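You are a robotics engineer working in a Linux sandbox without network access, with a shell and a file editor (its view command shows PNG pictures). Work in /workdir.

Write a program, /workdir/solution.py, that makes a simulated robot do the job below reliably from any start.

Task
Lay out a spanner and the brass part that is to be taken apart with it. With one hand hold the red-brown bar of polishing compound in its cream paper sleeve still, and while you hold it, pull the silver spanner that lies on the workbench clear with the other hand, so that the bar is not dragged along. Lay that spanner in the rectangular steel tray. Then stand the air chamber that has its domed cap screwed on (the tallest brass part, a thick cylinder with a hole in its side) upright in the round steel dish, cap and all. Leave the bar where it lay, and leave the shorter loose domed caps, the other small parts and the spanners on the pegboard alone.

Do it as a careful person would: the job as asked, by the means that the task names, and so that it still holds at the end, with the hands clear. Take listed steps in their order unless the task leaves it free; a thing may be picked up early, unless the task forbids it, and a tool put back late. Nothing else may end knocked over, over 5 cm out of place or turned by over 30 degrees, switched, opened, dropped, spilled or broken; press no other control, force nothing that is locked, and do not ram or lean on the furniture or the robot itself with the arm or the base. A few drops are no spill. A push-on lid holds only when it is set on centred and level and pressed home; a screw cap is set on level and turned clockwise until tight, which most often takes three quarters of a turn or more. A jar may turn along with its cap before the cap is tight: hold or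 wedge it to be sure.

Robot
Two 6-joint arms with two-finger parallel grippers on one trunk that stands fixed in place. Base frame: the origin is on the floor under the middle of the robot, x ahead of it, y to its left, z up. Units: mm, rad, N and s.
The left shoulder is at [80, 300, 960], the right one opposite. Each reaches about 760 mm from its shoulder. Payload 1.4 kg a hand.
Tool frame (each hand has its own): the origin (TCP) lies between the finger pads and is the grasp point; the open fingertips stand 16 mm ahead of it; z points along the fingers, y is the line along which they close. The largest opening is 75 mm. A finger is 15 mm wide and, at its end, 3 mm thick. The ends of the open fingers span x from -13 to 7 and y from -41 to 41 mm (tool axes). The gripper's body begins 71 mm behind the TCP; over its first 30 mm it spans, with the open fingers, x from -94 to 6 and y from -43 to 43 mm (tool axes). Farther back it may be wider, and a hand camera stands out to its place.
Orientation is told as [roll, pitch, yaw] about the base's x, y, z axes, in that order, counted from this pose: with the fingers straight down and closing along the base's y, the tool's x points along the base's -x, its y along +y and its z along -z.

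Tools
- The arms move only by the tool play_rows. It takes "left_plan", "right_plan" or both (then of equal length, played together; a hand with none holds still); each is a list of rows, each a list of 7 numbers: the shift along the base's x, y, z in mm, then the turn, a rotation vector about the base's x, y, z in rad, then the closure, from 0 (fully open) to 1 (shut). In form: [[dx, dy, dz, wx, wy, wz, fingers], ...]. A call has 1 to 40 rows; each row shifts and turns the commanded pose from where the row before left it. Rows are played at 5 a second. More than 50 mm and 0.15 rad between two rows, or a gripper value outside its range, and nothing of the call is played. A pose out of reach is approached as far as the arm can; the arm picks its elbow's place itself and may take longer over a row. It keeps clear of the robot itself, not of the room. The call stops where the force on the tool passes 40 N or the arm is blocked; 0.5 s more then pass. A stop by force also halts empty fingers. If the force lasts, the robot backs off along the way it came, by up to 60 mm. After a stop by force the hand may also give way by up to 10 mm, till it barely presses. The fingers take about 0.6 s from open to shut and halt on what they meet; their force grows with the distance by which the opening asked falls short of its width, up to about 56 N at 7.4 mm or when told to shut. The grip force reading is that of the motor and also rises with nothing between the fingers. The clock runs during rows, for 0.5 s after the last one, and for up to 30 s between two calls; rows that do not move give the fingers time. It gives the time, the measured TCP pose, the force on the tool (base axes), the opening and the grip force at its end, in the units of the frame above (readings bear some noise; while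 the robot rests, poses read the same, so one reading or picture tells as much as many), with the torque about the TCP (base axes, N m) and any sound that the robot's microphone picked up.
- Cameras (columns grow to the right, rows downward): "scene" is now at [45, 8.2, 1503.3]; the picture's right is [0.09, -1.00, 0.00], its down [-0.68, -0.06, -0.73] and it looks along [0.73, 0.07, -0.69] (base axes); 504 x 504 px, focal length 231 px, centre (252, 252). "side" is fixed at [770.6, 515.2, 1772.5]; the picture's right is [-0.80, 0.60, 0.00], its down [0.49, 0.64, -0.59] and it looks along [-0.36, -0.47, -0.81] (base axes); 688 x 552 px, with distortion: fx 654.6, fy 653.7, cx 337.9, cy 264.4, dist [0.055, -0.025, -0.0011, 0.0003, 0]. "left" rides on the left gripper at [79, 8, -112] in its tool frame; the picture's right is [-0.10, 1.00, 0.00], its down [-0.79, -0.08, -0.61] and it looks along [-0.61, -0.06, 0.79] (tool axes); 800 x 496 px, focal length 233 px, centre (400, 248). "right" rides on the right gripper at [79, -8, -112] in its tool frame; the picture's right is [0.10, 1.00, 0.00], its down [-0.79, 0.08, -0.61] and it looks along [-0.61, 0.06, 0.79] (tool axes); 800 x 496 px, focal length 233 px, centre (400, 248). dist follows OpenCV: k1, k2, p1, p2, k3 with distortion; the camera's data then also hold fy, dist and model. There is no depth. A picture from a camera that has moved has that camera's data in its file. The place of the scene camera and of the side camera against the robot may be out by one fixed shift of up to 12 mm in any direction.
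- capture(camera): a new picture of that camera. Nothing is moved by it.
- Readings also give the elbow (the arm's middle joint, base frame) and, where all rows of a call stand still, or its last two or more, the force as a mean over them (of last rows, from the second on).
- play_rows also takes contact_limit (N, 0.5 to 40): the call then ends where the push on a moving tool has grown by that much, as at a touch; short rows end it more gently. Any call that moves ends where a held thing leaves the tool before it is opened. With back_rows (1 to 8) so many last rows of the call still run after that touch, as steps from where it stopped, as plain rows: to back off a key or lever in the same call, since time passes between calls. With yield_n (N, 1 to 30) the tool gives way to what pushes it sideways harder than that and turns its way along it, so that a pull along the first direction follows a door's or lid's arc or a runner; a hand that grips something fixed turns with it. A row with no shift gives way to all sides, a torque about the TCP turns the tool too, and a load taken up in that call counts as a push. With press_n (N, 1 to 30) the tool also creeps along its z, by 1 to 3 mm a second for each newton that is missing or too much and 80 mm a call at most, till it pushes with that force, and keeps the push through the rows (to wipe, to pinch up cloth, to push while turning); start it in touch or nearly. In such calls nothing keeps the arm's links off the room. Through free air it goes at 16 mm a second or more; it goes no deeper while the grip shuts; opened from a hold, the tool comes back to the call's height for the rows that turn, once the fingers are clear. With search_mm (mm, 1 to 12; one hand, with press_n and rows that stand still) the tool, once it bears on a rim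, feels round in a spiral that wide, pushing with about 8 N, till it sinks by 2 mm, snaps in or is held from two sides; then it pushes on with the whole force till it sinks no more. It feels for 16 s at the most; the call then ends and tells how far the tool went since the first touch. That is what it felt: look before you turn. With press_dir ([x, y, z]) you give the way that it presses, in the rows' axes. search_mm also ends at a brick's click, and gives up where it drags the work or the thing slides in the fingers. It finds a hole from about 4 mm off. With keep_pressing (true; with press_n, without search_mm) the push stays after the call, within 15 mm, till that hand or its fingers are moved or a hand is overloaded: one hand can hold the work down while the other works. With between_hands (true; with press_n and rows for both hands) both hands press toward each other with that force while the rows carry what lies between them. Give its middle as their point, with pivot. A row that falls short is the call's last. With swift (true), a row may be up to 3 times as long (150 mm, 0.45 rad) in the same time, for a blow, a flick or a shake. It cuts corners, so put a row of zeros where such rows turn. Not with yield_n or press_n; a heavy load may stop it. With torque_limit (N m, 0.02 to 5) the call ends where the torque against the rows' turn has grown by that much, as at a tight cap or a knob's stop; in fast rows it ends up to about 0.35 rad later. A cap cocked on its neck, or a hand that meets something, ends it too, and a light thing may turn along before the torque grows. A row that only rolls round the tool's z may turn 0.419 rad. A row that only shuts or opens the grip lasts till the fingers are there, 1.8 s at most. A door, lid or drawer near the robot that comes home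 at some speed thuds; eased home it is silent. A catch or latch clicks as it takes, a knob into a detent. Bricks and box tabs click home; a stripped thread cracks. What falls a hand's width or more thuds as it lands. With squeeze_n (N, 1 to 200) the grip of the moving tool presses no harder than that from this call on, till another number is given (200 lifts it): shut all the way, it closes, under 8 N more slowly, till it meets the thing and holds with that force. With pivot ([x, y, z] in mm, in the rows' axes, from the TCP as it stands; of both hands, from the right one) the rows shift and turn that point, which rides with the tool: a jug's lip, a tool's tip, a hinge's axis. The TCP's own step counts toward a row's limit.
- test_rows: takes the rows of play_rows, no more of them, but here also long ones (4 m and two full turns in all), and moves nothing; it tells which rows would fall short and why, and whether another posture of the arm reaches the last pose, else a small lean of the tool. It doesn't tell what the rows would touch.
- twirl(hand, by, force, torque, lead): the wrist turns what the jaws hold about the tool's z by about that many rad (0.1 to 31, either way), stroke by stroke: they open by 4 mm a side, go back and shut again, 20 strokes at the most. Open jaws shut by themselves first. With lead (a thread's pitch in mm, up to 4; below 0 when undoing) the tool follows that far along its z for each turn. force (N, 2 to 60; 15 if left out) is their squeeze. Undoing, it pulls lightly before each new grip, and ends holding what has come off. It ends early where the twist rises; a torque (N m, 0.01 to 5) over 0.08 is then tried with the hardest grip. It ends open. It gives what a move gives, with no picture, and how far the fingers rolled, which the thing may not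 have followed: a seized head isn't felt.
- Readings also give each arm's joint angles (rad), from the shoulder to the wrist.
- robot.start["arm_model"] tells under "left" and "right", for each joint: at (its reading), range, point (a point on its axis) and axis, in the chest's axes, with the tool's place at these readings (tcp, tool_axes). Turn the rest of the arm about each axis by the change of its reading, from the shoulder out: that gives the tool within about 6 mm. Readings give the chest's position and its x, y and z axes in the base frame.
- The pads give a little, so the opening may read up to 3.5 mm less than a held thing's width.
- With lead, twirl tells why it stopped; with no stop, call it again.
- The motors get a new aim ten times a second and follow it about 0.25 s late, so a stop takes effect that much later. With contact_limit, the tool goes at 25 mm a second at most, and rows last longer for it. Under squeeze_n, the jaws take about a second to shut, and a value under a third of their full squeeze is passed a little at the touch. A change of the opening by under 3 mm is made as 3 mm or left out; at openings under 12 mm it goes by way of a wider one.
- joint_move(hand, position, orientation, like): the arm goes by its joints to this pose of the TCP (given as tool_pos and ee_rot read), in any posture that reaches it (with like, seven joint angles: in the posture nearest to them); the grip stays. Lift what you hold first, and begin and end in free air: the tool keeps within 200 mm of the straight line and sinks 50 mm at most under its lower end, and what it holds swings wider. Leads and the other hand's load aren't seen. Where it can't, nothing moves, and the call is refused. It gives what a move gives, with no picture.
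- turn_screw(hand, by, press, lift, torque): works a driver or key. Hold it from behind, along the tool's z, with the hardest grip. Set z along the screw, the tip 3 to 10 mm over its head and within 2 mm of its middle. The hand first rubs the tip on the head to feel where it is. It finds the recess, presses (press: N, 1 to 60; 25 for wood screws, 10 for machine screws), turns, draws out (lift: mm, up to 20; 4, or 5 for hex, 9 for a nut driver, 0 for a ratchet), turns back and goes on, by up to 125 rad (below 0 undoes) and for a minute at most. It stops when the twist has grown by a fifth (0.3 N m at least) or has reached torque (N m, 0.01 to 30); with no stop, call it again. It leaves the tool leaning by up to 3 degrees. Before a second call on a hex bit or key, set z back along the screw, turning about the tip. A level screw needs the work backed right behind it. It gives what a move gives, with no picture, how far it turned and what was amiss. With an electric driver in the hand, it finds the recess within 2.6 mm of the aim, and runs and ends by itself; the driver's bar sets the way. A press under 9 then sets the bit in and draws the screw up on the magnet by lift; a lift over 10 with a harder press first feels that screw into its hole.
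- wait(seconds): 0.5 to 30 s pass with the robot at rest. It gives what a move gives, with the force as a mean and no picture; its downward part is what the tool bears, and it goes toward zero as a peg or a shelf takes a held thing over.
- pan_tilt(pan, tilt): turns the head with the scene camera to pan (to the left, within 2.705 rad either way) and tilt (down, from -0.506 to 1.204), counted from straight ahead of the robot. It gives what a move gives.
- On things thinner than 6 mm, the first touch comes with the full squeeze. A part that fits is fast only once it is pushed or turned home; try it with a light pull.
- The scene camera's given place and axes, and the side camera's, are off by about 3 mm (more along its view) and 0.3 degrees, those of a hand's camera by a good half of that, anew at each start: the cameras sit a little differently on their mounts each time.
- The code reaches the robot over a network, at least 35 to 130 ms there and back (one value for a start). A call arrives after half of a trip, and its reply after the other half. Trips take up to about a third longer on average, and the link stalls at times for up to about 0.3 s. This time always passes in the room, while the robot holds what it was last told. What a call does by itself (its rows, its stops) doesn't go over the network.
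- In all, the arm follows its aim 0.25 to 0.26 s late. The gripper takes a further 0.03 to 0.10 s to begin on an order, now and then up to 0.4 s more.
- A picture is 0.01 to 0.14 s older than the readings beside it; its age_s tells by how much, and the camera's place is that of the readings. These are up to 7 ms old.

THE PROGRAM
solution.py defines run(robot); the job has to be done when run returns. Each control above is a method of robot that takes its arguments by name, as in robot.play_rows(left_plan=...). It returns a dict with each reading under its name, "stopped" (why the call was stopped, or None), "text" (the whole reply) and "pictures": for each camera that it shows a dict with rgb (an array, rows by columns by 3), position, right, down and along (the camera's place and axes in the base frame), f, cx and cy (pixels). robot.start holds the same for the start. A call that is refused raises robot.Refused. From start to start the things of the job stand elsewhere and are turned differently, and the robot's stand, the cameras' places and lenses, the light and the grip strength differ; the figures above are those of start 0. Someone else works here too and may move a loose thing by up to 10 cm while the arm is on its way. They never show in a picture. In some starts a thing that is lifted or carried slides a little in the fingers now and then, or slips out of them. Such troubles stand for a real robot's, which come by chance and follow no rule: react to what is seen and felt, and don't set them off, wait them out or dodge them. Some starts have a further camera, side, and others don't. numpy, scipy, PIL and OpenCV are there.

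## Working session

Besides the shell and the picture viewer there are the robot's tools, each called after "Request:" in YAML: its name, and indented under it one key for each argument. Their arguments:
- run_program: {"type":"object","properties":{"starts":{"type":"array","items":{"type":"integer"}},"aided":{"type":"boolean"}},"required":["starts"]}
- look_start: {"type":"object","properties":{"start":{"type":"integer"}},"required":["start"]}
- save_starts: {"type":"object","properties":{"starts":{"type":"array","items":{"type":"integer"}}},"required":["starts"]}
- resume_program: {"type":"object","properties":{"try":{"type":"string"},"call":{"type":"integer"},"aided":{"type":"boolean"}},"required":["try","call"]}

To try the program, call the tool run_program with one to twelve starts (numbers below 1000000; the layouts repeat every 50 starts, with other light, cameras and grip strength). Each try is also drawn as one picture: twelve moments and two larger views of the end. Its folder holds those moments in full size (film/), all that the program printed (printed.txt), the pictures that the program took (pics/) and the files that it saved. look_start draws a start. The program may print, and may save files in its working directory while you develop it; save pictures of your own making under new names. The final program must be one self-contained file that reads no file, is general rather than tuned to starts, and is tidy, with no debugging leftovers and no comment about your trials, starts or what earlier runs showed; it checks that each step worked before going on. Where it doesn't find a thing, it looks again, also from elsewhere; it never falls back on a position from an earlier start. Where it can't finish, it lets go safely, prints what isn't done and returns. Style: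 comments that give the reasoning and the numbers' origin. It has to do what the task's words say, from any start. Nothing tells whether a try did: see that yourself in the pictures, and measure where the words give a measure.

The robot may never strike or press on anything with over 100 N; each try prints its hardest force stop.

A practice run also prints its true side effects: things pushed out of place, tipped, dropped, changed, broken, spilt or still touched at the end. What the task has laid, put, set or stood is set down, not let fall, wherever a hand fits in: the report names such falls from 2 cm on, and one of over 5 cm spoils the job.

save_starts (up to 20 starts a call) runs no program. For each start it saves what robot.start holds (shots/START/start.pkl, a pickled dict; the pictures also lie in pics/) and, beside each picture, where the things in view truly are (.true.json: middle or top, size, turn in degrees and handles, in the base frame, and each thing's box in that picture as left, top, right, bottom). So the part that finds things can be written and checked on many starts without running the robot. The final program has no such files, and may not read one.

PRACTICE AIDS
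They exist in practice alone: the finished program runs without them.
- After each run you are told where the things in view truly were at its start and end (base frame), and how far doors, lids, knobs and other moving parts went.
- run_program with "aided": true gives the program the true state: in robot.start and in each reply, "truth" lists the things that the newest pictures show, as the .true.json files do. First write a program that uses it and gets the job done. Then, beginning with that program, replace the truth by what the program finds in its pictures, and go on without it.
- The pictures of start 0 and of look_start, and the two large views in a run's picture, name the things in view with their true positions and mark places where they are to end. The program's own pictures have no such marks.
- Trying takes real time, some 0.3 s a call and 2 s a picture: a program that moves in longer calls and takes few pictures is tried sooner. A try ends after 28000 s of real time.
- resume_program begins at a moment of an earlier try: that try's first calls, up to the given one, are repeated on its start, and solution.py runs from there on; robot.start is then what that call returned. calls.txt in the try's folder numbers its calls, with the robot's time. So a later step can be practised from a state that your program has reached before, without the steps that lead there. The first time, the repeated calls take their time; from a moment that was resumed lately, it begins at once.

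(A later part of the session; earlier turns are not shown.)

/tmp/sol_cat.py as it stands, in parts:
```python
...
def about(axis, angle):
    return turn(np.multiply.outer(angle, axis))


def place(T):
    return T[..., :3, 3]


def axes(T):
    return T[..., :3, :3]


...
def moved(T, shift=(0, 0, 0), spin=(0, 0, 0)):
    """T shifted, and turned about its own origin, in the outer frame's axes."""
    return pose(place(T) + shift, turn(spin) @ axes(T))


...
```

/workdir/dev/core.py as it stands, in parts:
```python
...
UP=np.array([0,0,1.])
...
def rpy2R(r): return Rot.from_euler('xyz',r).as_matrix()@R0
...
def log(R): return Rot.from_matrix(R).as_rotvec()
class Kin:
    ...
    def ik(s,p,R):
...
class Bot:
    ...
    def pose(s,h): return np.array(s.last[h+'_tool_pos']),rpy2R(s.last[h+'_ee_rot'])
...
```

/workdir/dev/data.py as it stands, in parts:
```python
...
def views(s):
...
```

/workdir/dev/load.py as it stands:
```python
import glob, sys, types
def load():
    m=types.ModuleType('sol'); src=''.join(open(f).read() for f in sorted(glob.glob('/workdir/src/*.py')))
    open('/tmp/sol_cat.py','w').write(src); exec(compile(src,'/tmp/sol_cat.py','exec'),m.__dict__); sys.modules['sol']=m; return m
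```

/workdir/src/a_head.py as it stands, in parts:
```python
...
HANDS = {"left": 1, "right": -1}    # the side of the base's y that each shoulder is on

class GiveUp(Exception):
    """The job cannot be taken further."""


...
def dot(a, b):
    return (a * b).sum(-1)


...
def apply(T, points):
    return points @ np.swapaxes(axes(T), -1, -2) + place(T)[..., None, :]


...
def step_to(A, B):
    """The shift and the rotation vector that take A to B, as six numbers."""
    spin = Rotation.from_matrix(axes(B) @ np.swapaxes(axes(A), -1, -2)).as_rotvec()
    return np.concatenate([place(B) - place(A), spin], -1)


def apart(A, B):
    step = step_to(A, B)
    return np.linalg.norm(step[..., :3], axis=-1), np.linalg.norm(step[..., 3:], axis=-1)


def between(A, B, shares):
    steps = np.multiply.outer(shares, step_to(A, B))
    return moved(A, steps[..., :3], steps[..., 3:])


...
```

```bash
cd /workdir && cat dev/summ.py && python dev/summ.py && ls runs runs/005_start1 runs/005_start1/* | head -80; cat shots/0/pics/000_scene.true.json | head -c 5000
```

```text
import pickle, json, sys, numpy as np, glob
for s in sorted(int(x.split('/')[1]) for x in glob.glob('shots/*')):
    st=pickle.load(open(f'shots/{s}/start.pkl','rb'))
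    T={}
    for c in st['pictures']:
        for t in json.load(open(f'shots/{s}/pics/000_{c}.true.json'))['things']:
            T.setdefault(t['name'],t)
    def f(n):
        t=T.get(n)
        if not t: return '   none'
        return '%s %s %4.0f'%(np.array(t['centre']).astype(int),np.array(t['size']).astype(int),t['yaw'])
    print(s, list(st['pictures']), st['chest position'], st['left_tool_pos'], st['right_tool_pos'], st['head pan, tilt'])
    for n in ['bar of polishing compound','13 mm spanner','steel parts tray','steel parts dish','air chamber','domed cap']:
        print('    ',n[:12].ljust(12),f(n))
    print('     others', [n for n in T if n not in ['bar of polishing compound','13 mm spanner','steel parts tray','steel parts dish','air chamber','domed cap']])
0 ['scene', 'right', 'left', 'side'] [-0.1, 0.0, 960.0] [307.8, 300.2, 885.3] [305.8, -300.2, 884.6] [0.091, 0.756]
     bar of polis [562  51 893] [120  36  26]  -15
     13 mm spanne [625 -85 884] [174  30   9]  137
     steel parts  [ 620 -289  891] [170 115  22] -106
     steel parts  [499 359 901] [150 146  42] -149
     air chamber  [600 190 901] [30 30 42]  -90
     domed cap    [600 190 942] [28 28 50]  -90
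     others ['parts tray', 'dish', 'threaded pipe nipple', 'tin of wax', 'lid of the wax tin']
1 ['scene', 'right', 'left', 'side'] [0.1, -0.0, 960.1] [308.0, 297.3, 885.9] [307.9, -302.1, 884.4] [0.141, 0.792]
     bar of polis [508 139 893] [120  36  26]  168
     13 mm spanne [387  -8 884] [174  30   9]   86
     steel parts  [ 526 -232  891] [170 115  22]   85
     steel parts  [439 421 901] [150 146  42]  -98
     air chamber  [550 240 901] [30 30 42]  -90
     domed cap    [550 240 942] [28 28 50]  -90
     others ['parts tray', 'dish', 'threaded pipe nipple', 'tin of wax', 'lid of the wax tin']
2 ['scene', 'right', 'left', 'side'] [-0.1, 0.0, 960.0] [305.6, 302.0, 885.0] [298.2, -244.6, 884.6] [0.122, 0.888]
     bar of polis [584  38 893] [120  36  26] -114
     13 mm spanne [416 -35 884] [174  30   9]  -25
     steel parts  [ 432 -268  891] [170 115  22]  133
     steel parts  [484 459 901] [150 146  42]   11
     air chamber  [550 240 901] [30 30 42]  -90
     domed cap    [550 240 942] [28 28 50]  -90
     others ['parts tray', 'dish', 'threaded pipe nipple']
3 ['scene', 'right', 'left', 'side'] [-0.0, -0.0, 960.1] [303.1, 298.2, 892.2] [305.9, -299.0, 884.3] [0.017, 0.857]
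     bar of polis [497  98 893] [120  36  26] -137
     13 mm spanne [465 -43 884] [174  30   9] -163
     steel parts  [ 425 -311  891] [170 115  22] -105
     steel parts  [549 389 901] [150 146  42]  -72
     air chamber  [550 190 901] [30 30 42]  -90
     domed cap    [550 190 942] [28 28 50]  -90
     others ['parts tray', 'dish', 'threaded pipe nipple', 'tin of wax', 'lid of the wax tin', 'vent button']
4 ['scene', 'right', 'left', 'side'] [0.1, 0.1, 960.0] [306.0, 299.7, 1033.4] [238.2, -461.0, 1033.9] [0.213, 1.054]
     bar of polis [515 117 893] [120  36  26]   11
     13 mm spanne [399 -21 884] [174  30   9]  -84
     steel parts     none
     steel parts  [421 482 901] [150 146  42] -127
     air chamber  [500 240 901] [30 30 42]  -90
     domed cap    [500 240 942] [28 28 50]  -90
     others ['parts tray', 'dish', 'threaded pipe nipple', 'brass tube brush']
5 ['scene', 'right', 'left', 'side'] [0.0, 0.2, 960.1] [307.1, 299.6, 884.9] [304.8, -300.7, 883.8] [0.051, 0.817]
     bar of polis [552  99 893] [120  36  26]  -62
     13 mm spanne [426  71 884] [174  30   9]   73
     steel parts  [ 430 -122  891] [170 115  22]    7
     steel parts  [495 343 901] [150 146  42]  -85
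     air chamber  [550 190 901] [30 30 42]  -90
     domed cap    [550 190 942] [28 28 50]  -90
     others ['parts tray', 'dish', 'threaded pipe nipple', 'tin of wax', 'lid of the wax tin', 'vent button']
6 ['scene', 'right', 'left', 'side'] [0.1, -0.0, 959.8] [306.0, 301.4, 884.4] [305.4, -299.7, 883.9] [0.017, 0.859]
     bar of polis [536 119 893] [120  36  26] -167
     13 mm spanne [ 600 -175  884] [174  30   9]  172
     steel parts  [ 452 -328  891] [170 115  22]  -95
     steel parts  [473 355 901] [150 146  42] -123
     air chamber  [600 190 901] [30 30 42]  -90
     domed cap    [600 190 942] [28 28 50]  -90
     others ['parts tray', 'dish', 'threaded pipe nipple', 'tin of wax', 'lid of the wax tin', 'vent button']
7 ['scene', 'right', 'left', 'side'] [0.2, 0.1, 960.0] [308.6, 301.9, 885.3] [306.0, -302.4, 884.1] [0.07, 1.114]
     bar of polis [407  17 893] [120  36  26]  -29
     13 mm spanne [467 -93 884] [174  30   9] -169
     steel parts  [ 534 -305  891] [170 115  22]   75
     steel parts  [488 278 901] [150 146  42]  -18
     air chamber  [550 140 901] [30 30 42]  -90
     domed cap    [550 140 942] [28 28 50]  -90
     others ['parts tray', 'dish', 'threaded pipe nipple', 'vent button']
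8 ['scene', 'right', 'left', 'side'] [0.0, -0.0, 959.9] [305.6, 297.6, 885.6] [308.1, -299.5, 884.7] [-0.152, 0.787]
     bar of polis [594 -82 893] [120  36  26]  106
     13 mm spanne [411 -76 884] [174  30   9]  -98
     steel parts  [ 533 -304  891] [170 115  22]   88
     steel parts  [438 177 901] [150 146  42]  178
     air chamber  [550 140 901] [30 30 42]  -90
     domed cap    [550 140 942] [28 28 50]  -90
     others ['parts tray', 'dish', 'threaded pipe nipple', 'vent button']
9 ['scene', 'right', 'left', 'side'] [-0.0, 0.2, 960.0] [306.2, 297.9, 884.5] [305.9, -300.2, 884.1] [-0.122, 1.098]
     bar of polis [564 -40 893] [120  36  26]   42
     13 mm spanne [ 509 -173  884] [174  30   9] -158
     steel parts  [ 438 -449  891] [170 115  22]  121
     steel parts  [477 336 901] [150 146  42]   11
     air chamber  [550  90 901] [30 30 42]  -90
     domed cap    [550  90 942] [28 28 50]  -90
     others ['parts tray', 'dish', 'threaded pipe nipple', 'vent button', 'sealing pad']
10 ['scene', 'right', 'left', 'side'] [-0.0, -0.3, 960.1] [298.7, 244.0, 885.6] [302.8, -299.9, 884.7] [0.049, 0.845]
     bar of polis [407  21 893] [120  36  26]   44
     13 mm spanne [599  -7 884] [174  30   9]  -94
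     steel parts  [ 540 -236  891] [170 115  22]   36
     steel parts  [436 231 901] [150 146  42] -177
     air chamber  [550 190 901] [30 30 42]  -90
     domed cap    [550 190 942] [28 28 50]  -90
     others ['parts tray', 'dish', 'threaded pipe nipple', 'tin of wax']
11 ['scene', 'right', 'left', 'side'] [-0.1, -0.0, 960.0] [306.3, 300.3, 884.9] [306.5, -299.6, 884.3] [0.082, 0.972]
     bar of polis [580 -12 893] [120  36  26]  116
     13 mm spanne [418  41 884] [174  30   9] -176
     steel parts  [ 473 -245  891] [170 115  22]   44
     steel parts  [503 393 901] [150 146  42]   13
     air chamber  [550 190 901] [30 30 42]  -90
     domed cap    [550 190 942] [28 28 50]  -90
     others ['parts tray', 'dish', 'threaded pipe nipple', 'tin of wax', 'lid of the wax tin', 'vent button']
12 ['scene', 'right', 'left', 'side'] [0.1, 0.0, 960.0] [304.3, 299.9, 884.7] [306.1, -297.8, 884.3] [0.098, 0.824]
     bar of polis [598 -90 893] [120  36  26]   72
     13 mm spanne [467 -22 884] [174  30   9]  -96
     steel parts  [ 611 -304  891] [170 115  22]  180
     steel parts  [522 295 901] [150 146  42]   31
     air chamber  [600 140 901] [30 30 42]  -90
     domed cap    [600 140 942] [28 28 50]  -90
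     others ['parts tray', 'dish', 'threaded pipe nipple', 'vent button']
13 ['scene', 'right', 'left', 'side'] [-0.2, -0.1, 960.0] [304.7, 298.8, 884.5] [397.6, -301.1, 884.6] [0.051, 0.689]
     bar of polis [537  67 893] [120  36  26]    4
     13 mm spanne [611 -91 884] [174  30   9]   28
     steel parts  [ 607 -264  891] [170 115  22]  123
     steel parts  [524 279 901] [150 146  42]   95
     air chamber  [650 190 901] [30 30 42]  -90
     domed cap    [650 190 942] [28 28 50]  -90
     others ['parts tray', 'dish', 'tin of wax', 'lid of the wax tin', 'vent button', 'sealing pad', 'hand pump', 'clamp ram', 'threaded pipe nipple']
14 ['scene', 'right', 'left', 'side'] [-0.1, -0.1, 960.0] [305.6, 299.9, 886.7] [306.3, -298.1, 884.3] [0.129, 0.874]
     bar of polis [441 164 893] [120  36  26]  -80
     13 mm spanne [430 -60 884] [174  30   9] -156
     steel parts  [ 463 -247  891] [170 115  22]  -50
     steel parts  [464 474 901] [150 146  42] -154
     air chamber  [550 240 901] [30 30 42]  -90
     domed cap    [550 240 942] [28 28 50]  -90
     others ['parts tray', 'dish', 'threaded pipe nipple', 'tin of wax', 'lid of the wax tin']
15 ['scene', 'right', 'left', 'side'] [0.1, -0.3, 960.0] [300.3, 246.4, 884.6] [299.1, -245.9, 883.9] [0.056, 0.817]
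     bar of polis [417 206 893] [120  36  26]   40
     13 mm spanne [444 -41 884] [174  30   9]  -19
     steel parts  [ 415 -281  891] [170 115  22]   67
     steel parts  [431 389 901] [150 146  42]  141
     air chamber  [550 240 901] [30 30 42]  -90
     domed cap    [550 240 942] [28 28 50]  -90
     others ['parts tray', 'dish', 'threaded pipe nipple']
16 ['scene', 'right', 'left', 'side'] [-0.1, 0.1, 959.8] [307.1, 299.9, 885.5] [305.3, -300.3, 884.1] [0.19, 0.941]
     bar of polis [631  50 893] [120  36  26]   35
     13 mm spanne [432  56 884] [174  30   9]  -96
     steel parts  [ 544 -204  891] [170 115  22] -159
     steel parts  [490 452 901] [150 146  42] -143
     air chamber  [600 240 901] [30 30 42]  -90
     domed cap    [600 240 942] [28 28 50]  -90
     others ['parts tray', 'dish', 'threaded pipe nipple', 'tin of wax', 'lid of the wax tin']
17 ['scene', 'right', 'left', 'side'] [-0.0, 0.0, 959.9] [236.5, 462.8, 1034.3] [306.4, -300.1, 884.3] [0.14, 0.937]
     bar of polis [597 -46 893] [120  36  26] -140
     13 mm spanne [401 -12 884] [174  30   9]  120
     steel parts  [ 596 -205  891] [170 115  22] -155
     steel parts  [417 291 901] [150 146  42]   -1
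     air chamber  [550 140 901] [30 30 42]  -90
     domed cap       none
     others ['parts tray', 'dish', 'vent button', 'tin of wax', 'lid of the wax tin', 'parts scale tare button', 'sealing pad', 'hand pump', 'clamp ram']
18 ['scene', 'right', 'left', 'side'] [0.2, -0.1, 960.1] [236.5, 461.8, 1033.6] [306.6, -302.5, 884.5] [-0.012, 0.864]
     bar of polis [424 152 893] [120  36  26] -142
     13 mm spanne [395 -19 884] [174  30   9]  -76
     steel parts  [ 461 -288  891] [170 115  22]   46
     steel parts  [424 325 901] [150 146  42]  162
     air chamber  [550 190 901] [30 30 42]  -90
     domed cap    [550 190 942] [28 28 50]  -90
     others ['parts tray', 'dish', 'tin of wax', 'lid of the wax tin', 'vent button', 'sealing pad', 'hand pump', 'clamp ram', 'parts scale tare button', 'brass tube brush']
19 ['scene', 'right', 'left', 'side'] [-0.0, 0.1, 960.1] [308.3, 303.1, 884.2] [308.7, -300.8, 884.7] [0.08, 0.949]
     bar of polis [485  57 893] [120  36  26] -177
     13 mm spanne [580 -75 884] [174  30   9] -139
     steel parts  [ 524 -278  891] [170 115  22]  -21
     steel parts  [481 381 901] [150 146  42]   84
     air chamber  [550 190 901] [30 30 42]  -90
     domed cap    [550 190 942] [28 28 50]  -90
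     others ['parts tray', 'dish', 'threaded pipe nipple', 'tin of wax', 'lid of the wax tin', 'vent button']
20 ['scene', 'right', 'left', 'side'] [-0.1, -0.1, 959.9] [306.1, 300.0, 884.3] [302.6, -301.8, 883.9] [-0.026, 0.997]
     bar of polis [460  43 893] [120  36  26]   54
     13 mm spanne [ 547 -141  884] [174  30   9]   53
     steel parts  [ 461 -370  891] [170 115  22]  -78
     steel parts  [521 362 901] [150 146  42]    0
     air chamber  [600 140 901] [30 30 42]  -90
     domed cap    [600 140 942] [28 28 50]  -90
     others ['parts tray', 'dish', 'threaded pipe nipple', 'tin of wax']
21 ['scene', 'right', 'left', 'side'] [0.1, -0.1, 959.9] [306.3, 300.3, 1032.7] [238.3, -464.5, 1034.9] [-0.026, 0.962]
     bar of polis [351  96 893] [120  36  26]  127
     13 mm spanne [ 527 -115  884] [174  30   9] -171
     steel parts  [ 470 -317  891] [170 115  22]  -41
     steel parts  [389 314 901] [150 146  42] -165
     air chamber  [500 190 901] [30 30 42]  -90
     domed cap    [500 190 942] [28 28 50]  -90
     others ['parts tray', 'dish', 'threaded pipe nipple']
22 ['scene', 'right', 'left', 'side'] [-0.1, -0.2, 960.0] [306.4, 300.4, 885.7] [303.3, -302.5, 884.5] [-0.127, 0.843]
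     bar of polis [451 106 893] [120  36  26]  -95
     13 mm spanne [642 -95 884] [174  30   9]  174
     steel parts  [ 475 -404  891] [170 115  22] -172
     steel parts  [543 296 901] [150 146  42] -145
     air chamber  [600 140 901] [30 30 42]  -90
     domed cap    [600 140 942] [28 28 50]  -90
     others ['parts tray', 'dish', 'threaded pipe nipple', 'vent button']
23 ['scene', 'right', 'left', 'side'] [0.0, -0.1, 960.0] [302.5, 298.5, 890.5] [307.4, -301.2, 884.4] [-0.12, 0.963]
     bar of polis [464  34 893] [120  36  26]   62
     13 mm spanne [ 562 -127  884] [174  30   9]  121
     steel parts  [ 543 -319  891] [170 115  22]  -22
     steel parts  [501 303 901] [150 146  42]   -8
     air chamber  [600 140 901] [30 30 42]  -90
     domed cap    [600 140 942] [28 28 50]  -90
     others ['parts tray', 'dish', 'threaded pipe nipple', 'vent button', 'tin of wax']
24 ['scene', 'right', 'left', 'side'] [-0.2, 0.0, 959.9] [304.1, 301.9, 887.9] [305.9, -298.8, 884.1] [0.072, 0.826]
     bar of polis [414 145 893] [120  36  26]  103
     13 mm spanne [461 -32 884] [174  30   9]  -89
     steel parts  [ 519 -291  891] [170 115  22]  156
     steel parts  [485 405 901] [150 146  42] -145
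     air chamber  [550 190 901] [30 30 42]  -90
     domed cap    [550 190 942] [28 28 50]  -90
     others ['parts tray', 'dish', 'threaded pipe nipple', 'tin of wax', 'lid of the wax tin', 'vent button']
25 ['scene', 'right', 'left', 'side'] [-0.1, -0.1, 960.0] [306.6, 297.7, 884.9] [305.3, -302.4, 884.0] [0.216, 0.92]
     bar of polis [394 173 893] [120  36  26] -139
     13 mm spanne [532 -32 884] [174  30   9]  -29
     steel parts  [ 538 -225  891] [170 115  22] -172
     steel parts  [470 423 901] [150 146  42]   71
     air chamber  [550 240 901] [30 30 42]  -90
     domed cap    [550 240 942] [28 28 50]  -90
     others ['parts tray', 'dish', 'threaded pipe nipple', 'tin of wax', 'lid of the wax tin']
26 ['scene', 'right', 'left', 'side'] [-0.1, 0.2, 960.3] [305.6, 303.0, 1028.7] [247.4, -470.3, 1033.3] [-0.052, 1.03]
     bar of polis [516  49 893] [120  36  26]  -69
     13 mm spanne [428 -45 884] [174  30   9]  -86
     steel parts  [ 448 -329  891] [170 115  22]  116
     steel parts  [375 289 901] [150 146  42]  -77
     air chamber  [500 140 901] [30 30 42]  -90
     domed cap    [500 140 942] [28 28 50]  -90
     others ['parts tray', 'dish', 'threaded pipe nipple', 'lid of the wax tin', 'tin of wax']
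27 ['scene', 'right', 'left', 'side'] [0.2, 0.1, 960.1] [305.5, 297.8, 884.8] [306.6, -300.9, 884.5] [0.126, 0.869]
     bar of polis [483 166 893] [120  36  26]  -28
     13 mm spanne [578 -50 884] [174  30   9]  162
     steel parts  [ 528 -193  891] [170 115  22]  -22
     steel parts  [558 463 901] [150 146  42]   20
     air chamber  [600 240 901] [30 30 42]  -90
     domed cap    [600 240 942] [28 28 50]  -90
     others ['parts tray', 'dish', 'threaded pipe nipple', 'tin of wax', 'lid of the wax tin']
28 ['scene', 'right', 'left', 'side'] [0.0, -0.0, 959.9] [307.0, 301.9, 884.0] [307.3, -300.4, 883.9] [0.016, 1.031]
     bar of polis [437  75 893] [120  36  26]   72
     13 mm spanne [520 -82 884] [174  30   9]   27
     steel parts  [ 503 -346  891] [170 115  22]    7
     steel parts  [530 444 901] [150 146  42]  -42
     air chamber  [600 190 901] [30 30 42]  -90
     domed cap    [600 190 942] [28 28 50]  -90
     others ['parts tray', 'dish', 'threaded pipe nipple', 'tin of wax', 'lid of the wax tin', 'vent button']
29 ['scene', 'right', 'left', 'side'] [0.0, 0.2, 960.1] [302.0, 298.1, 888.1] [305.4, -297.9, 884.3] [-0.01, 0.819]
     bar of polis [486 114 893] [120  36  26]  -89
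     13 mm spanne [581 -66 884] [174  30   9]   49
     steel parts  [ 473 -291  891] [170 115  22]    1
     steel parts  [495 348 901] [150 146  42]    5
     air chamber  [600 240 901] [30 30 42]  -90
     domed cap    [600 240 942] [28 28 50]  -90
     others ['parts tray', 'dish', 'threaded pipe nipple', 'tin of wax', 'lid of the wax tin']
runs/005_start1/calls.txt
runs/005_start1/film.png
runs/005_start1/log.pkl
runs/005_start1/notes.txt
runs/005_start1/printed.txt
runs/005_start1/solution.py
runs/005_start1/truth.pkl

runs:
003_start0
004_start0
005_start1
005_start13
005_start17
005_start2
005_start21
005_start4
005_start5
005_start8

runs/005_start1:
calls.txt
film
film.png
log.pkl
notes.txt
pics
printed.txt
solution.py
truth.pkl

runs/005_start1/film:
00_0s.png
01_5s.png
02_5s.png
03_5s.png
04_7s.png
05_14s.png
06_14s.png
07_20s.png
08_28s.png
09_34s.png
10_34s.png
11_34s.png

runs/005_start1/pics:
000_left.json
000_left.png
000_right.json
000_right.png
000_scene.json
000_scene.png
000_side.json
000_side.png
005_scene.json
005_scene.png
007_scene.json
007_scene.png
009_left.json
009_left.png
010_right.json
010_right.png
012_left.json
012_left.png
013_right.json
013_right.png
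017_left.json
017_left.png
019_left.json
019_left.png
021_left.json
021_left.png
024_left.json
024_left.png
029_right.json
029_right.png
031_right.json
031_right.png
{"time_s": 0.0, "things": [{"name": "bar of polishing compound", "centre": [562.0, 51.0, 893.0], "size": [120.0, 36.0, 26.0], "yaw": -15.0, "tilt": 0, "foot_top_z": [880.0, 906.0], "box": [243, 263, 265, 294]}, {"name": "13 mm spanner", "centre": [625.0, -85.0, 884.0], "size": [174.0, 30.0, 9.0], "yaw": 137.0, "tilt": 1, "foot_top_z": [878.0, 889.0], "handles": [[625.0, -84.0, 884.0]], "box": [275, 256, 310, 283]}, {"name": "parts tray", "top": [620.0, -289.0, 884.0], "size": [156.0, 101.0], "yaw": -106.0}, {"name": "air chamber", "centre": [600.0, 190.0, 901.0], "size": [30.0, 30.0, 42.0], "yaw": -90.0, "tilt": 0, "foot_top_z": [880.0, 922.0], "box": [212, 261, 222, 272]}, {"name": "dish", "top": [499.0, 359.0, 894.0], "size": [94.0, 94.0], "yaw": -149.0}, {"name": "steel parts dish", "centre": [499.0, 359.0, 901.0], "size": [150.0, 146.0, 42.0], "yaw": -149.0, "tilt": 0, "foot_top_z": [880.0, 922.0], "box": [155, 263, 182, 298]}, {"name": "steel parts tray", "centre": [620.0, -289.0, 891.0], "size": [170.0, 115.0, 22.0], "yaw": -106.0, "tilt": 0, "foot_top_z": [880.0, 902.0], "box": [326, 254, 379, 290]}, {"name": "domed cap", "centre": [600.0, 190.0, 942.0], "size": [28.0, 28.0, 50.0], "yaw": -90.0, "tilt": 0, "foot_top_z": [917.0, 967.0], "box": [211, 250, 220, 264]}, {"name": "threaded pipe nipple", "centre": [688.0, 248.0, 886.0], "size": [12.0, 13.0, 44.0], "yaw": -77.0, "tilt": 90, "foot_top_z": [880.0, 893.0]}, {"name": "threaded pipe nipple", "centre": [693.0, 236.0, 886.0], "size": [12.0, 13.0, 44.0], "yaw": -77.0, "tilt": 90, "foot_top_z": [880.0, 893.0]}, {"name": "threaded pipe nipple", "centre":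 [699.0, 224.0, 886.0], "size": [12.0, 13.0, 44.0], "yaw": -77.0, "tilt": 90, "foot_top_z": [880.0, 893.0]}, {"name": "threaded pipe nipple", "centre": [702.0, 210.0, 886.0], "size": [12.0, 13.0, 44.0], "yaw": -81.0, "tilt": 90, "foot_top_z": [880.0, 893.0]}, {"name": "threaded pipe nipple", "centre": [703.0, 197.0, 886.0], "size": [12.0, 13.0, 44.0], "yaw": -81.0, "tilt": 90, "foot_top_z": [880.0, 893.0]}, {"name": "tin of wax", "centre": [680.0, -470.0, 891.0], "size": [72.0, 72.0, 22.0], "yaw": -90.0, "tilt": 0, "foot_top_z": [880.0, 902.0], "box": [387, 260, 407, 272]}, {"name": "lid of the wax tin", "centre": [680.0, -470.0, 900.0], "size": [80.0, 78.0, 11.0], "yaw": -90.0, "tilt": 0, "foot_top_z": [894.0, 905.0], "box": [387, 253, 412, 270]}, {"name": "threaded pipe nipple", "centre": [709.0, 185.0, 886.0], "size": [12.0, 13.0, 44.0], "yaw": -79.0, "tilt": 90, "foot_top_z": [880.0, 893.0]}]}
```

View /workdir/start0/pics/000_side.png

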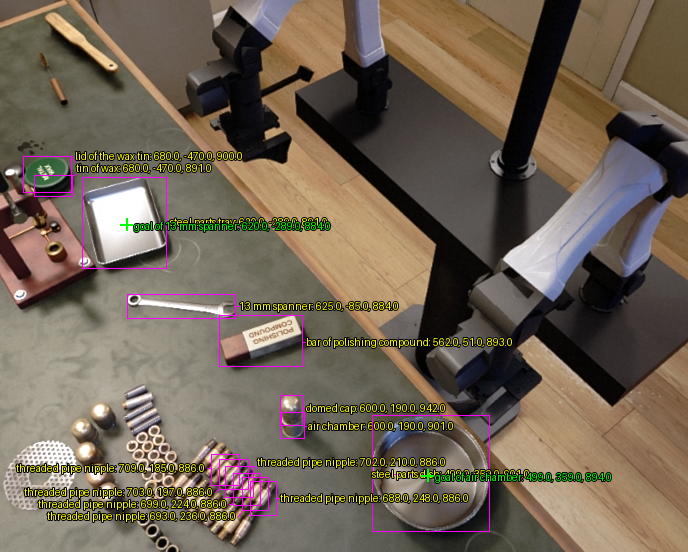

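```bash
cd /workdir && cat > dev/t_fix.py <<'EOF'
import sys; sys.path.insert(0,'dev')
from data import *
from core import Kin, rpy2R
import multiprocessing as mp
cv2.setNumThreads(1)
def job(s):
    M,V=views(s); L=pickle.load(open(f'/workdir/runs/005_start{s}/log.pkl','rb'))[2:]
    return [(s,c['cam'],c['tag'],pose(c['read'][c['cam']+'_tool_pos'],rpy2R(c['read'][c['cam']+'_ee_rot'])),v.fix,v.match) for c,v in zip(L,V[1:])]
with mp.Pool(2) as p: R=sum(p.map(job,(1,2,4,5,8,13,17,21)),[])
pickle.dump(R,open('/tmp/fixes.pkl','wb'))
for s,h,tag,T,fix,m in sorted(R,key=lambda r:r[:2]):
    k=Kin(h); q=k.ik(place(T),axes(T))[0]; T2=moved(T,fix[:3],fix[3:]); q2=k.ik(place(T2),axes(T2))[0]
    print(s,h[0],tag[:8].ljust(8),'%.2f'%m,np.degrees(q).round(),fix[:3].round(1),np.degrees(about(UP,-q[0])@fix[3:]).round(1),np.degrees(q2-q).round(1))
EOF
export OMP_NUM_THREADS=1 OPENBLAS_NUM_THREADS=1; python dev/t_fix.py | head -60
```

```text
1 l survey   0.80 [ 1. 11. 67. 75. -1. -0.] [-3.   3.2 -5.1] [-4.   3.7  2.9] [ 2.3  2.9 -3.3  4.1 -3.2 -2.4]
1 l survey2  0.82 [-19.  20.  57.  75.  -1.   1.] [-3.7  8.6 -4.5] [-3.3  3.9  3. ] [ 2.3  2.8 -4.   5.  -2.6 -2.1]
1 l steel pa 0.77 [17. 25. 62. 83. -0. -1.] [ 0.5 -1.9 -0.5] [-3.6  3.8  3.9] [ 1.5  4.5 -6.4  5.7 -3.2 -3. ]
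1 l air cham 0.78 [-7. 49. 22. 83.  0.  0.] [-8.2 -0.1 -8.7] [-3.6  4.3  2.6] [ 1.   5.3 -8.7  7.6 -2.6 -2.9]
1 l bar of p 0.78 [-20.  40.  41.  84.  -0.  -0.] [-1.6  9.8 -1.7] [-2.7  3.7  3.8] [ 2.2  5.2 -9.   7.5 -2.2 -2.1]
1 l bar of p 0.69 [-20.  33.  67.  62.   0.  -0.] [-1.3  8.9 -3.9] [-2.8  4.   3.5] [ 2.1  3.6 -5.2  5.7 -2.2 -2.1]
1 r survey   0.81 [-0. 10. 67. 74.  1.  0.] [-1.4 -2.9 -1.9] [0.6 2.6 1. ] [-0.9  2.4 -3.3  3.5  1.4 -1.5]
1 r survey2  0.76 [18. 21. 54. 76.  1. -2.] [-0.5 -6.3 -2.8] [0.  2.8 1. ] [-1.   3.  -4.5  4.4  0.9 -1.7]
1 r 13 mm sp 0.72 [42. 32. 51. 81.  0.  1.] [ 0.  -8.8 -2.9] [-0.2  3.4  0.9] [-0.8  2.9 -4.2  4.8  0.2 -1.7]
1 r 13 mm sp 0.69 [42. 30. 72. 64. -0. -0.] [ 4.3 -8.7 -7.3] [-0.3  3.3  0.6] [-1.1  3.  -3.   3.4  0.  -1.8]
2 l survey   0.84 [ 0. 11. 66. 75. -1.  1.] [3.6 3.1 5.2] [ 0.5 -2.   0.8] [ 0.2 -0.8  0.3 -1.5  0.7 -0.3]
2 l survey2  0.87 [-18.  20.  56.  76.  -1.   2.] [3.2 0.3 4.3] [ 0.7 -1.9  0.8] [-0.2 -1.1  1.  -1.9  1.1 -0.6]
2 l steel pa 0.78 [20. 36. 44. 85. -0. -0.] [4.7 6.5 3.3] [ 0.6 -1.9  0.6] [ 0.4 -0.2 -0.3 -1.4  0.6 -0.1]
2 l air cham 0.82 [-7. 51. 19. 90.  0.  0.] [6.6 1.2 2.2] [ 0.7 -1.7  0.7] [-0.1 -0.6  0.9 -2.1  1.  -0.5]
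2 l bar of p 0.88 [-27.  47.  37.  57.  -0.  -0.] [ 1.  -1.8  3.6] [ 0.5 -1.7  0.9] [-0.4 -2.1  3.8 -3.3  1.3 -0.7]
2 l bar of p 0.80 [-26.  41.  59.  39.   0.   0.] [ 0.8 -2.3  3.4] [ 0.6 -1.6  0.8] [-0.5 -1.2  2.1 -2.5  1.3 -0.6]
2 r survey   0.80 [-0. 11. 66. 76.  0. -0.] [ 1.4 -0.   3.6] [-1.  -1.7 -0.1] [ 0.5 -1.1  1.  -1.5 -1.2  0. ]
2 r survey2  0.78 [18. 20. 57. 75.  1. -1.] [2.8 2.8 3.4] [-1.3 -1.7 -0.1] [ 0.8 -0.8  0.8 -1.7 -1.6  0.2]
2 r steel pa 0.77 [ 5. 20. 70. 80.  0.  0.] [2.7 1.7 1.1] [-1.1 -1.8  0.3] [ 0.7 -1.1  1.3 -2.  -1.2  0.2]
2 r steel pa 0.74 [ 5. 19. 86. 66.  0.  0.] [2.6 2.6 1.1] [-1.  -1.7  0.5] [ 0.9 -1.   1.  -1.7 -1.1  0.2]
2 r 13 mm sp 0.76 [36. 34. 49. 82.  0. -0.] [4.  6.3 0.9] [-1.6 -1.6  0.2] [ 1.   0.1 -0.2 -1.5 -1.7  0.3]
2 r 13 mm sp 0.68 [37. 31. 70. 65. -0.  0.] [4.8 4.9 0.5] [-1.6 -1.5  0.3] [ 0.8  0.1 -0.1 -1.5 -1.7  0.1]
4 l survey   0.79 [ 1. 10. 67. 75. -1.  0.] [10.  -3.8  3.6] [-1.9  0.4 -2.2] [ 0.5  3.5 -5.4  2.4 -3.   1.5]
4 l survey2  0.77 [-18.  21.  55.  76.  -1.   2.] [11.1 -2.6  2.9] [-1.5  0.6 -2.2] [ 1.   5.2 -8.7  4.2 -2.8  2.1]
4 l steel pa 0.70 [26. 27. 60. 83. -0. -1.] [11.1 -5.3  3.8] [-3.5  0.6 -1.2] [ 0.1  3.4 -6.   3.2 -3.6  0.6]
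4 l air cham 0.72 [-8. 35. 47. 83. -0. -0.] [12.6 -3.3  3.5] [-2.6  0.6 -1.8] [  0.8   7.5 -13.8   6.9  -3.1   1.9]
4 l bar of p 0.76 [-22.  45.  31.  84.   0.   0.] [12.9 -2.5  2.8] [-1.9  0.8 -2. ] [  1.1   9.  -16.8   8.7  -2.8   2.3]
4 l bar of p 0.68 [-22.  39.  59.  64.   0.  -0.] [13.2 -1.4  0.4] [-2.   0.9 -1.9] [ 1.2  5.7 -9.8  5.2 -2.9  2.3]
4 r survey   0.79 [-1. 10. 66. 75.  0.  0.] [  8.2 -14.8   3.1] [ 0.1 -0.1 -2.3] [-2.3  2.4 -3.7  1.2  0.1  0.1]
4 r survey2  0.73 [18. 19. 58. 75.  1. -2.] [  9.6 -14.8   3.2] [-0.1 -0.  -2.3] [-2.3  1.8 -3.4  1.5 -0.1 -0. ]
4 r 13 mm sp 0.71 [40. 31. 52. 81. -0.  1.] [ 10.1 -12.6   2.7] [-0.8  0.  -2.1] [-1.9  0.3 -1.1  0.8 -0.8 -0. ]
4 r 13 mm sp 0.70 [40. 30. 72. 64. -0.  0.] [  9.6 -11.2   2.5] [-0.9  0.3 -2. ] [-1.6  0.4 -1.2  1.1 -1.   0.2]
5 l survey   0.82 [ 1. 10. 68. 74. -0.  0.] [-3.4 -6.3 -2. ] [1.8 2.5 0.5] [-2.1  1.9 -2.6  3.3  2.8 -1.5]
5 l survey2  0.78 [-19.  22.  54.  76.  -0.   1.] [-1.8 -5.1 -1.2] [2.1 2.5 0.6] [-1.8  3.6 -5.8  4.8  3.  -1.2]
5 l steel pa 0.82 [ 6. 32. 52. 81.  0. -1.] [-2.5 -7.3 -0.4] [2.  2.5 0.1] [-1.8  2.8 -4.5  4.4  2.3 -1.3]
5 l air cham 0.79 [-13.  39.  42.  74.  -0.  -0.] [-2.  -6.2 -1.8] [2.  2.7 0.4] [ -1.6   5.6 -10.    7.2   2.6  -1. ]
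5 l bar of p 0.80 [-22.  44.  35.  71.   0.  -0.] [-1.8 -4.3 -3.2] [2.  2.8 0.7] [ -1.3  11.2 -21.6  13.2   2.7  -0.8]
5 l bar of p 0.75 [-22.  37.  63.  50.   0.  -0.] [-0.  -4.6 -2.6] [2.1 2.7 0.6] [-1.3  3.9 -6.8  5.6  2.7 -0.7]
5 r survey   0.80 [-1. 11. 67. 75.  1. -1.] [ -8.  -13.3   7.4] [ 1.4 -2.   1.7] [-3.4 -3.   2.4 -1.2  3.7 -3.8]
5 r survey2  0.74 [18. 21. 54. 76.  1. -1.] [ -7.8 -10.5   6.2] [ 1.  -1.9  1.6] [-1.9 -4.5  5.3 -2.6  2.6 -2.6]
5 r 13 mm sp 0.75 [46. 51. 20. 84.  0.  0.] [-4.4 -6.8 -0.4] [ 1.  -1.   1.5] [-0.7 -9.3 17.7 -9.4  1.8 -1.5]
5 r 13 mm sp 0.65 [45. 41. 56. 59.  0.  0.] [-10.4 -11.3  -6.8] [ 0.7 -0.1  1.6] [-0.4 -4.8  9.5 -4.7  1.5 -1.6]
8 l survey   0.83 [ 1. 11. 66. 75. -1.  0.] [4.7 4.1 5.6] [-2.8 -0.1  5.3] [ 1.5  1.7 -3.5  1.6 -0.7 -4.7]
8 l survey2  0.77 [-18.  21.  55.  76.  -1.   2.] [3.6 2.9 5.1] [-2.3  0.   5.3] [ 1.   1.5 -3.5  1.9  0.1 -4.9]
8 l air cham 0.79 [-18.  46.  30.  79.  -0.  -1.] [6.1 3.9 4.2] [-2.1  0.1  5.4] [  1.1   7.7 -15.9   8.2  -0.1  -4.8]
8 r survey   0.79 [-0. 10. 66. 75.  0.  1.] [ 4.5 -5.9 -5.1] [-1.4  3.7  0.4] [-0.4  4.9 -6.   4.8 -0.9 -1.3]
8 r survey2  0.76 [18. 20. 56. 75.  1. -2.] [ 7.  -9.4 -5.5] [-1.8  3.8  0.3] [-0.9  5.8 -8.2  6.2 -1.1 -1.8]
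8 r steel pa 0.81 [-0. 35. 46. 78. -0.  1.] [ 4.7 -4.2 -4.2] [-1.4  3.7  0.7] [ -0.    9.1 -15.4  10.   -1.1  -1.1]
8 r steel pa 0.73 [-0. 34. 67. 60.  0.  0.] [ 6.3 -3.6 -5. ] [-1.4  3.9  0.8] [ 0.1  6.5 -9.9  7.3 -1.1 -1.1]
8 r 13 mm sp 0.77 [32. 34. 52. 85. -0.  0.] [  9.6 -11.1  -2.6] [-1.9  3.6  1. ] [-1.1  6.1 -9.3  6.8 -1.6 -2.4]
8 r 13 mm sp 0.74 [33. 29. 72. 70. -0.  0.] [ 10.5 -12.1  -2.8] [-1.9  3.9  0.9] [-1.3  4.9 -6.6  5.6 -1.6 -2.5]
13 l survey   0.84 [ 0. 10. 67. 75. -0.  0.] [ 1.1 -1.7  7.4] [ 0.2 -1.   2.2] [-0.7  0.  -1.5  0.5  1.6 -2.4]
13 l survey2  0.80 [-18.  21.  56.  75.  -1.   1.] [ 0.9 -5.4  7.4] [ 0.3 -1.1  2.1] [-1.1  0.4 -2.2  0.7  1.9 -2.7]
13 l air cham 0.85 [-11.  43.  44.  49.   0.  -0.] [ 0.3 -4.   6. ] [-0.5 -0.9  2.2] [-0.7 -0.3 -0.5 -0.1  1.7 -2.4]
13 l bar of p 0.82 [-26.  42.  41.  68.  -0.   0.] [ 0.3 -7.5  5.2] [ 0.3 -0.9  2.1] [-1.1  0.8 -2.4  0.7  1.9 -2.6]
13 l bar of p 0.77 [-26.  37.  63.  51.  -0.   0.] [ 1.3 -5.8  4.8] [ 0.3 -0.9  2.2] [-0.9  0.2 -1.1  0.1  1.8 -2.5]
13 r survey   0.75 [-0.  9. 69. 74.  0.  0.] [ 0.4 -8.7 -6.7] [-1.1  3.2  0.8] [-1.   3.  -2.9  3.1 -0.2 -2.1]
13 r survey2  0.70 [18. 21. 55. 76.  1. -2.] [  3.2 -13.1  -6.8] [-1.4  3.3  0.6] [-1.5  3.3 -4.1  4.1 -0.3 -2.5]
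13 r 13 mm sp 0.72 [21. 50. 27. 62.  0.  1.] [ -1.6 -12.8 -13.2] [-1.3  3.8  0.3] [ -0.9   7.6 -13.4   9.6  -0.3  -1.8]
13 r 13 mm sp 0.64 [21. 44. 56. 41. -0.  0.] [  2.8 -12.2 -11.5] [-1.5  3.5  0.1] [-0.9  3.8 -5.6  5.3 -0.6 -1.8]Exception ignored on flushing sys.stdout:
BrokenPipeError: [Errno 32] Broken pipe
```

```bash
cd /workdir && cat > src/d_arm.py <<'EOF'
# ---------------------------------------------------------------- the arms

DOWN = np.diag([-1.0, 1.0, -1.0])   # the tool's axes with the fingers straight down
WIDEST = 75.0


def leaning(yaw, pitch, tilt=0):
    """Tool axes, from degrees: the fingers point down, are pitched toward the heading yaw, and
    the line along which they close is tilted out of level."""
    angles = np.stack(np.broadcast_arrays(yaw, tilt, -np.asarray(pitch)), -1)
    return Rotation.from_euler("ZXY", angles, degrees=True).as_matrix() @ DOWN


def beads(start, end, count, radius):
    """A row of spheres as (x, y, z, radius)."""
    centres = np.moveaxis(np.linspace(start, end, count), 0, -2)
    return np.concatenate([centres, np.full(centres.shape[:-1] + (1,), radius)], -1)


def carried(T, spheres):
    centres = apply(T, spheres[:, :3])
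    return np.concatenate([centres, np.broadcast_to(spheres[:, 3:], centres.shape[:-1] + (1,))], -1)


def hand_parts(opening):
    """The two fingers, the gripper's body and the camera as spheres in the tool frame.

    A finger is a triangular plate that widens from x = -13..7 at its tip to -94..7 at its root.
    """
    rows = ((13, -10, 2, 3), (3, -19, 3, 4), (-8, -28, 3, 5), (-20, -39, 3, 6),
            (-33, -62, 4, 8), (-48, -83, 4, 11))
    fingers = [np.concatenate([beads((back, s * (opening / 2 + r), z),
                                     (7 - r, s * (opening / 2 + r), z), count, r)
                               for z, back, count, r in rows]) for s in (1, -1)]
    body = [beads((-76, y, -78), (-12, y, -78), 3, 21) for y in (-28, 0, 28)]
    motor = beads((-44, 0, -105), (-44, 0, -170), 3, 34)
    camera = [beads((5, 0, -113), (60, 0, -113), 4, 11), beads((88, -7, -113), (88, 7, -113), 2, 19)]
    return fingers + [np.concatenate(body + [motor]), np.concatenate(camera)]


class Arm:
    """One arm: its geometry, how far its readings are off, and its plain moves."""

    # Lengths and joint ranges as in robot.start["arm_model"]. The angles are counted as turn of
    # the shoulder, lean of the upper arm, elbow, and the wrist's pitch, swing and roll.
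    UPPER, FORE, CRANK, WRIST = 264.0, np.hypot(245, 60), np.arctan2(60, 245), 74.0
    WRIST_TO_TCP = np.array([44.0, 0, 166.2])
    # The elbow keeps a bend of 0.25 rad, which leaves 4 mm of reach to make up for its sag.
    LOWEST = np.array([-2.5, -1.536, CRANK + 0.25, -1.536, -1.536, -2.059])
    HIGHEST = np.array([2.5, 2.059, 3.054, 1.536, 1.536, 2.059])

    def __init__(self, robot, hand):
        self.robot, self.hand, self.side = robot, hand, HANDS[hand]
        self.base = np.array([60, 300 * self.side, 960.0])
        self.shift, self.spin = np.zeros((2, 3))    # from the pose as read to the true one
        self.closure = 0.0
        self.load = None        # the name of what is carried
        self.seat = None        # its pose in the tool frame
        self.note(robot.start)

    def note(self, reply):
        lean = Rotation.from_euler("xyz", reply[self.hand + "_ee_rot"]).as_matrix()
        self.read = pose(reply[self.hand + "_tool_pos"], lean @ DOWN)
        self.opening = reply[self.hand + "_opening"]

    def heading(self, tcp):
        offset = place(tcp) - self.base
        return about(UP, np.arctan2(offset[..., 1], offset[..., 0]))

    def corrected(self, tcp, sign=1):
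        """The true pose for one as read, or with sign -1 the other way round. The error in
        angle stays much the same when it is turned along with the shoulder."""
        return moved(tcp, sign * self.shift, self.heading(tcp) @ (sign * self.spin))

    @property
    def tcp(self):
        return self.corrected(self.read)

    def is_truly_at(self, tcp):
        self.shift, spin = np.split(step_to(self.read, tcp), 2)
        self.spin = spin @ self.heading(self.read)

    def joints(self, tcp):
        """The joint angles for true poses. Out of reach, the elbow comes out straight."""
        read = self.corrected(tcp, -1)
        x, z = read[..., :3, 0], read[..., :3, 2]
        wrist = place(read) - axes(read) @ self.WRIST_TO_TCP - self.base
        yaw = np.arctan2(wrist[..., 1], wrist[..., 0])
        ahead = about(UP, yaw)[..., 0]
        swing = np.arcsin(np.clip(dot(z, np.cross(UP, ahead)), -1, 1))
        pitch = np.arctan2(dot(z, ahead), z[..., 2]) % (2 * np.pi)
        out = dot(wrist, ahead) - 20 - self.WRIST * np.sin(pitch)
        high = wrist[..., 2] - self.WRIST * np.cos(pitch)
        bend = np.arccos(np.clip((out ** 2 + high ** 2 - self.UPPER ** 2 - self.FORE ** 2)
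                                 / (2 * self.UPPER * self.FORE), -1, 1))
        lean = np.arctan2(out, high) - np.arctan2(self.FORE * np.sin(bend),
                                                  self.UPPER + self.FORE * np.cos(bend))
        unrolled = np.cos(pitch)[..., None] * ahead - np.sin(pitch)[..., None] * UP
        roll = np.arctan2(dot(np.cross(unrolled, x), z), dot(unrolled, x))
        elbow = bend + self.CRANK
        return np.stack([yaw, lean, elbow, pitch - lean - elbow, swing, roll], -1)

    def leeway(self, joints):
        """How far the nearest joint is from its limit."""
        return np.minimum(joints - self.LOWEST, self.HIGHEST - joints).min(-1)

    def posture(self, joints):
        """The true tool poses at these joint angles, and the links as rows of spheres."""
        yaw, lean, elbow, bow, swing, roll = np.moveaxis(joints, -1, 0)
        ahead, pitch = about(UP, yaw)[..., 0], lean + elbow + bow

        def ray(angle):
            return np.sin(angle)[..., None] * ahead + np.cos(angle)[..., None] * UP

        at_shoulder = self.base + 20 * ahead
        at_elbow = at_shoulder + self.UPPER * ray(lean)
        at_bow = at_elbow + self.FORE * ray(lean + elbow - self.CRANK)
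        at_wrist = at_bow + self.WRIST * ray(pitch)
        z = np.cos(swing)[..., None] * ray(pitch) + np.sin(swing)[..., None] * np.cross(UP, ahead)
        unrolled = ray(pitch + np.pi / 2)
        x = np.cos(roll)[..., None] * unrolled + np.sin(roll)[..., None] * np.cross(z, unrolled)
        tool = np.stack([x, np.cross(z, x), z], -1)
        # The links' radii include 8 mm for their places being known less well than the hand's.
        links = [beads(at_shoulder, at_elbow, 5, 48), beads(at_elbow, at_bow, 6, 45),
                 beads(at_wrist, at_wrist - 45 * unrolled, 2, 40)]
        return self.corrected(pose(at_wrist + tool @ self.WRIST_TO_TCP, tool)), links

    def spheres(self, joints, opening):
        tcp, links = self.posture(joints)
        return np.concatenate([carried(tcp, np.concatenate(hand_parts(opening)))] + links, -2)

    def play(self, steps, **limits):
        """Play rows of six numbers, and tell why they were stopped, if they were."""
        rows = [[*map(float, step), self.closure] for step in steps]
        for first in range(0, len(rows), 40):
            reply = self.robot.play_rows(**{self.hand + "_plan": rows[first:first + 40]}, **limits)
            self.note(reply)
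            if reply["stopped"]:
                return reply["stopped"]
        return None

    def rows_along(self, path, pace):
        """Rows of up to pace mm along true poses. They start from the pose as read, so that the
        lead which the command has over the soft joints is kept."""
        path = np.concatenate([self.read[None], self.corrected(path, -1)])
        shift, spin = apart(path[:-1], path[1:])
        progress = np.r_[0, np.cumsum(np.maximum(shift / pace, spin / min(0.13, pace / 200)))]
        marks = np.linspace(0, progress[-1], int(progress[-1]) + 2)
        path = path[np.searchsorted(progress, marks)]
        return step_to(path[:-1], path[1:])

    def line_to(self, goal, pace=15, **limits):
        path = between(self.tcp, goal, np.linspace(0, 1, 200))
        return self.play(self.rows_along(path, pace), **limits)

    def settle(self, goal, tolerance=1.5):
        """Friction holds the joints some mm short; the rest is added again until it is made up."""
        for _ in range(7):
            shift, spin = apart(self.tcp, goal)
            if shift < tolerance and spin < tolerance / 100:
                break
            if stopped := self.line_to(goal):
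                raise Setback(f"the {self.hand} hand was stopped: {stopped}")

    def set_fingers(self, opening, squeeze=200):
        """Rows that stand still give the fingers the second that they need."""
        self.closure = float(np.clip(1 - opening / WIDEST, 0, 1))
        self.play(np.zeros((6, 6)), squeeze_n=squeeze)


EOF
python - <<'EOF'
import re
p='/workdir/src/a_head.py'; s=open(p).read()
s=s.replace('''class GiveUp(Exception):
    """The job cannot be taken further."""
''','''class Setback(Exception):
    """A step did not work out, and is worth another try."""


class GiveUp(Exception):
    """The job cannot be taken further."""
''')
open(p,'w').write(s)
EOF
cat runs/005_start1/calls.txt | head -20; cat runs/005_start1/printed.txt
```

```text
1 1.4 s play_rows
2 3.8 s play_rows
3 5.1 s pan_tilt
4 5.1 s capture
5 6.5 s pan_tilt
6 6.5 s capture
7 9.1 s play_rows
8 9.2 s capture
9 9.3 s capture
10 10.8 s play_rows
11 10.9 s capture
12 10.9 s capture
13 14.2 s play_rows
14 16.1 s play_rows
15 16.2 s capture
16 17.8 s play_rows
17 17.8 s capture
18 19.1 s play_rows
19 19.2 s capture
20 20.2 s play_rows
```

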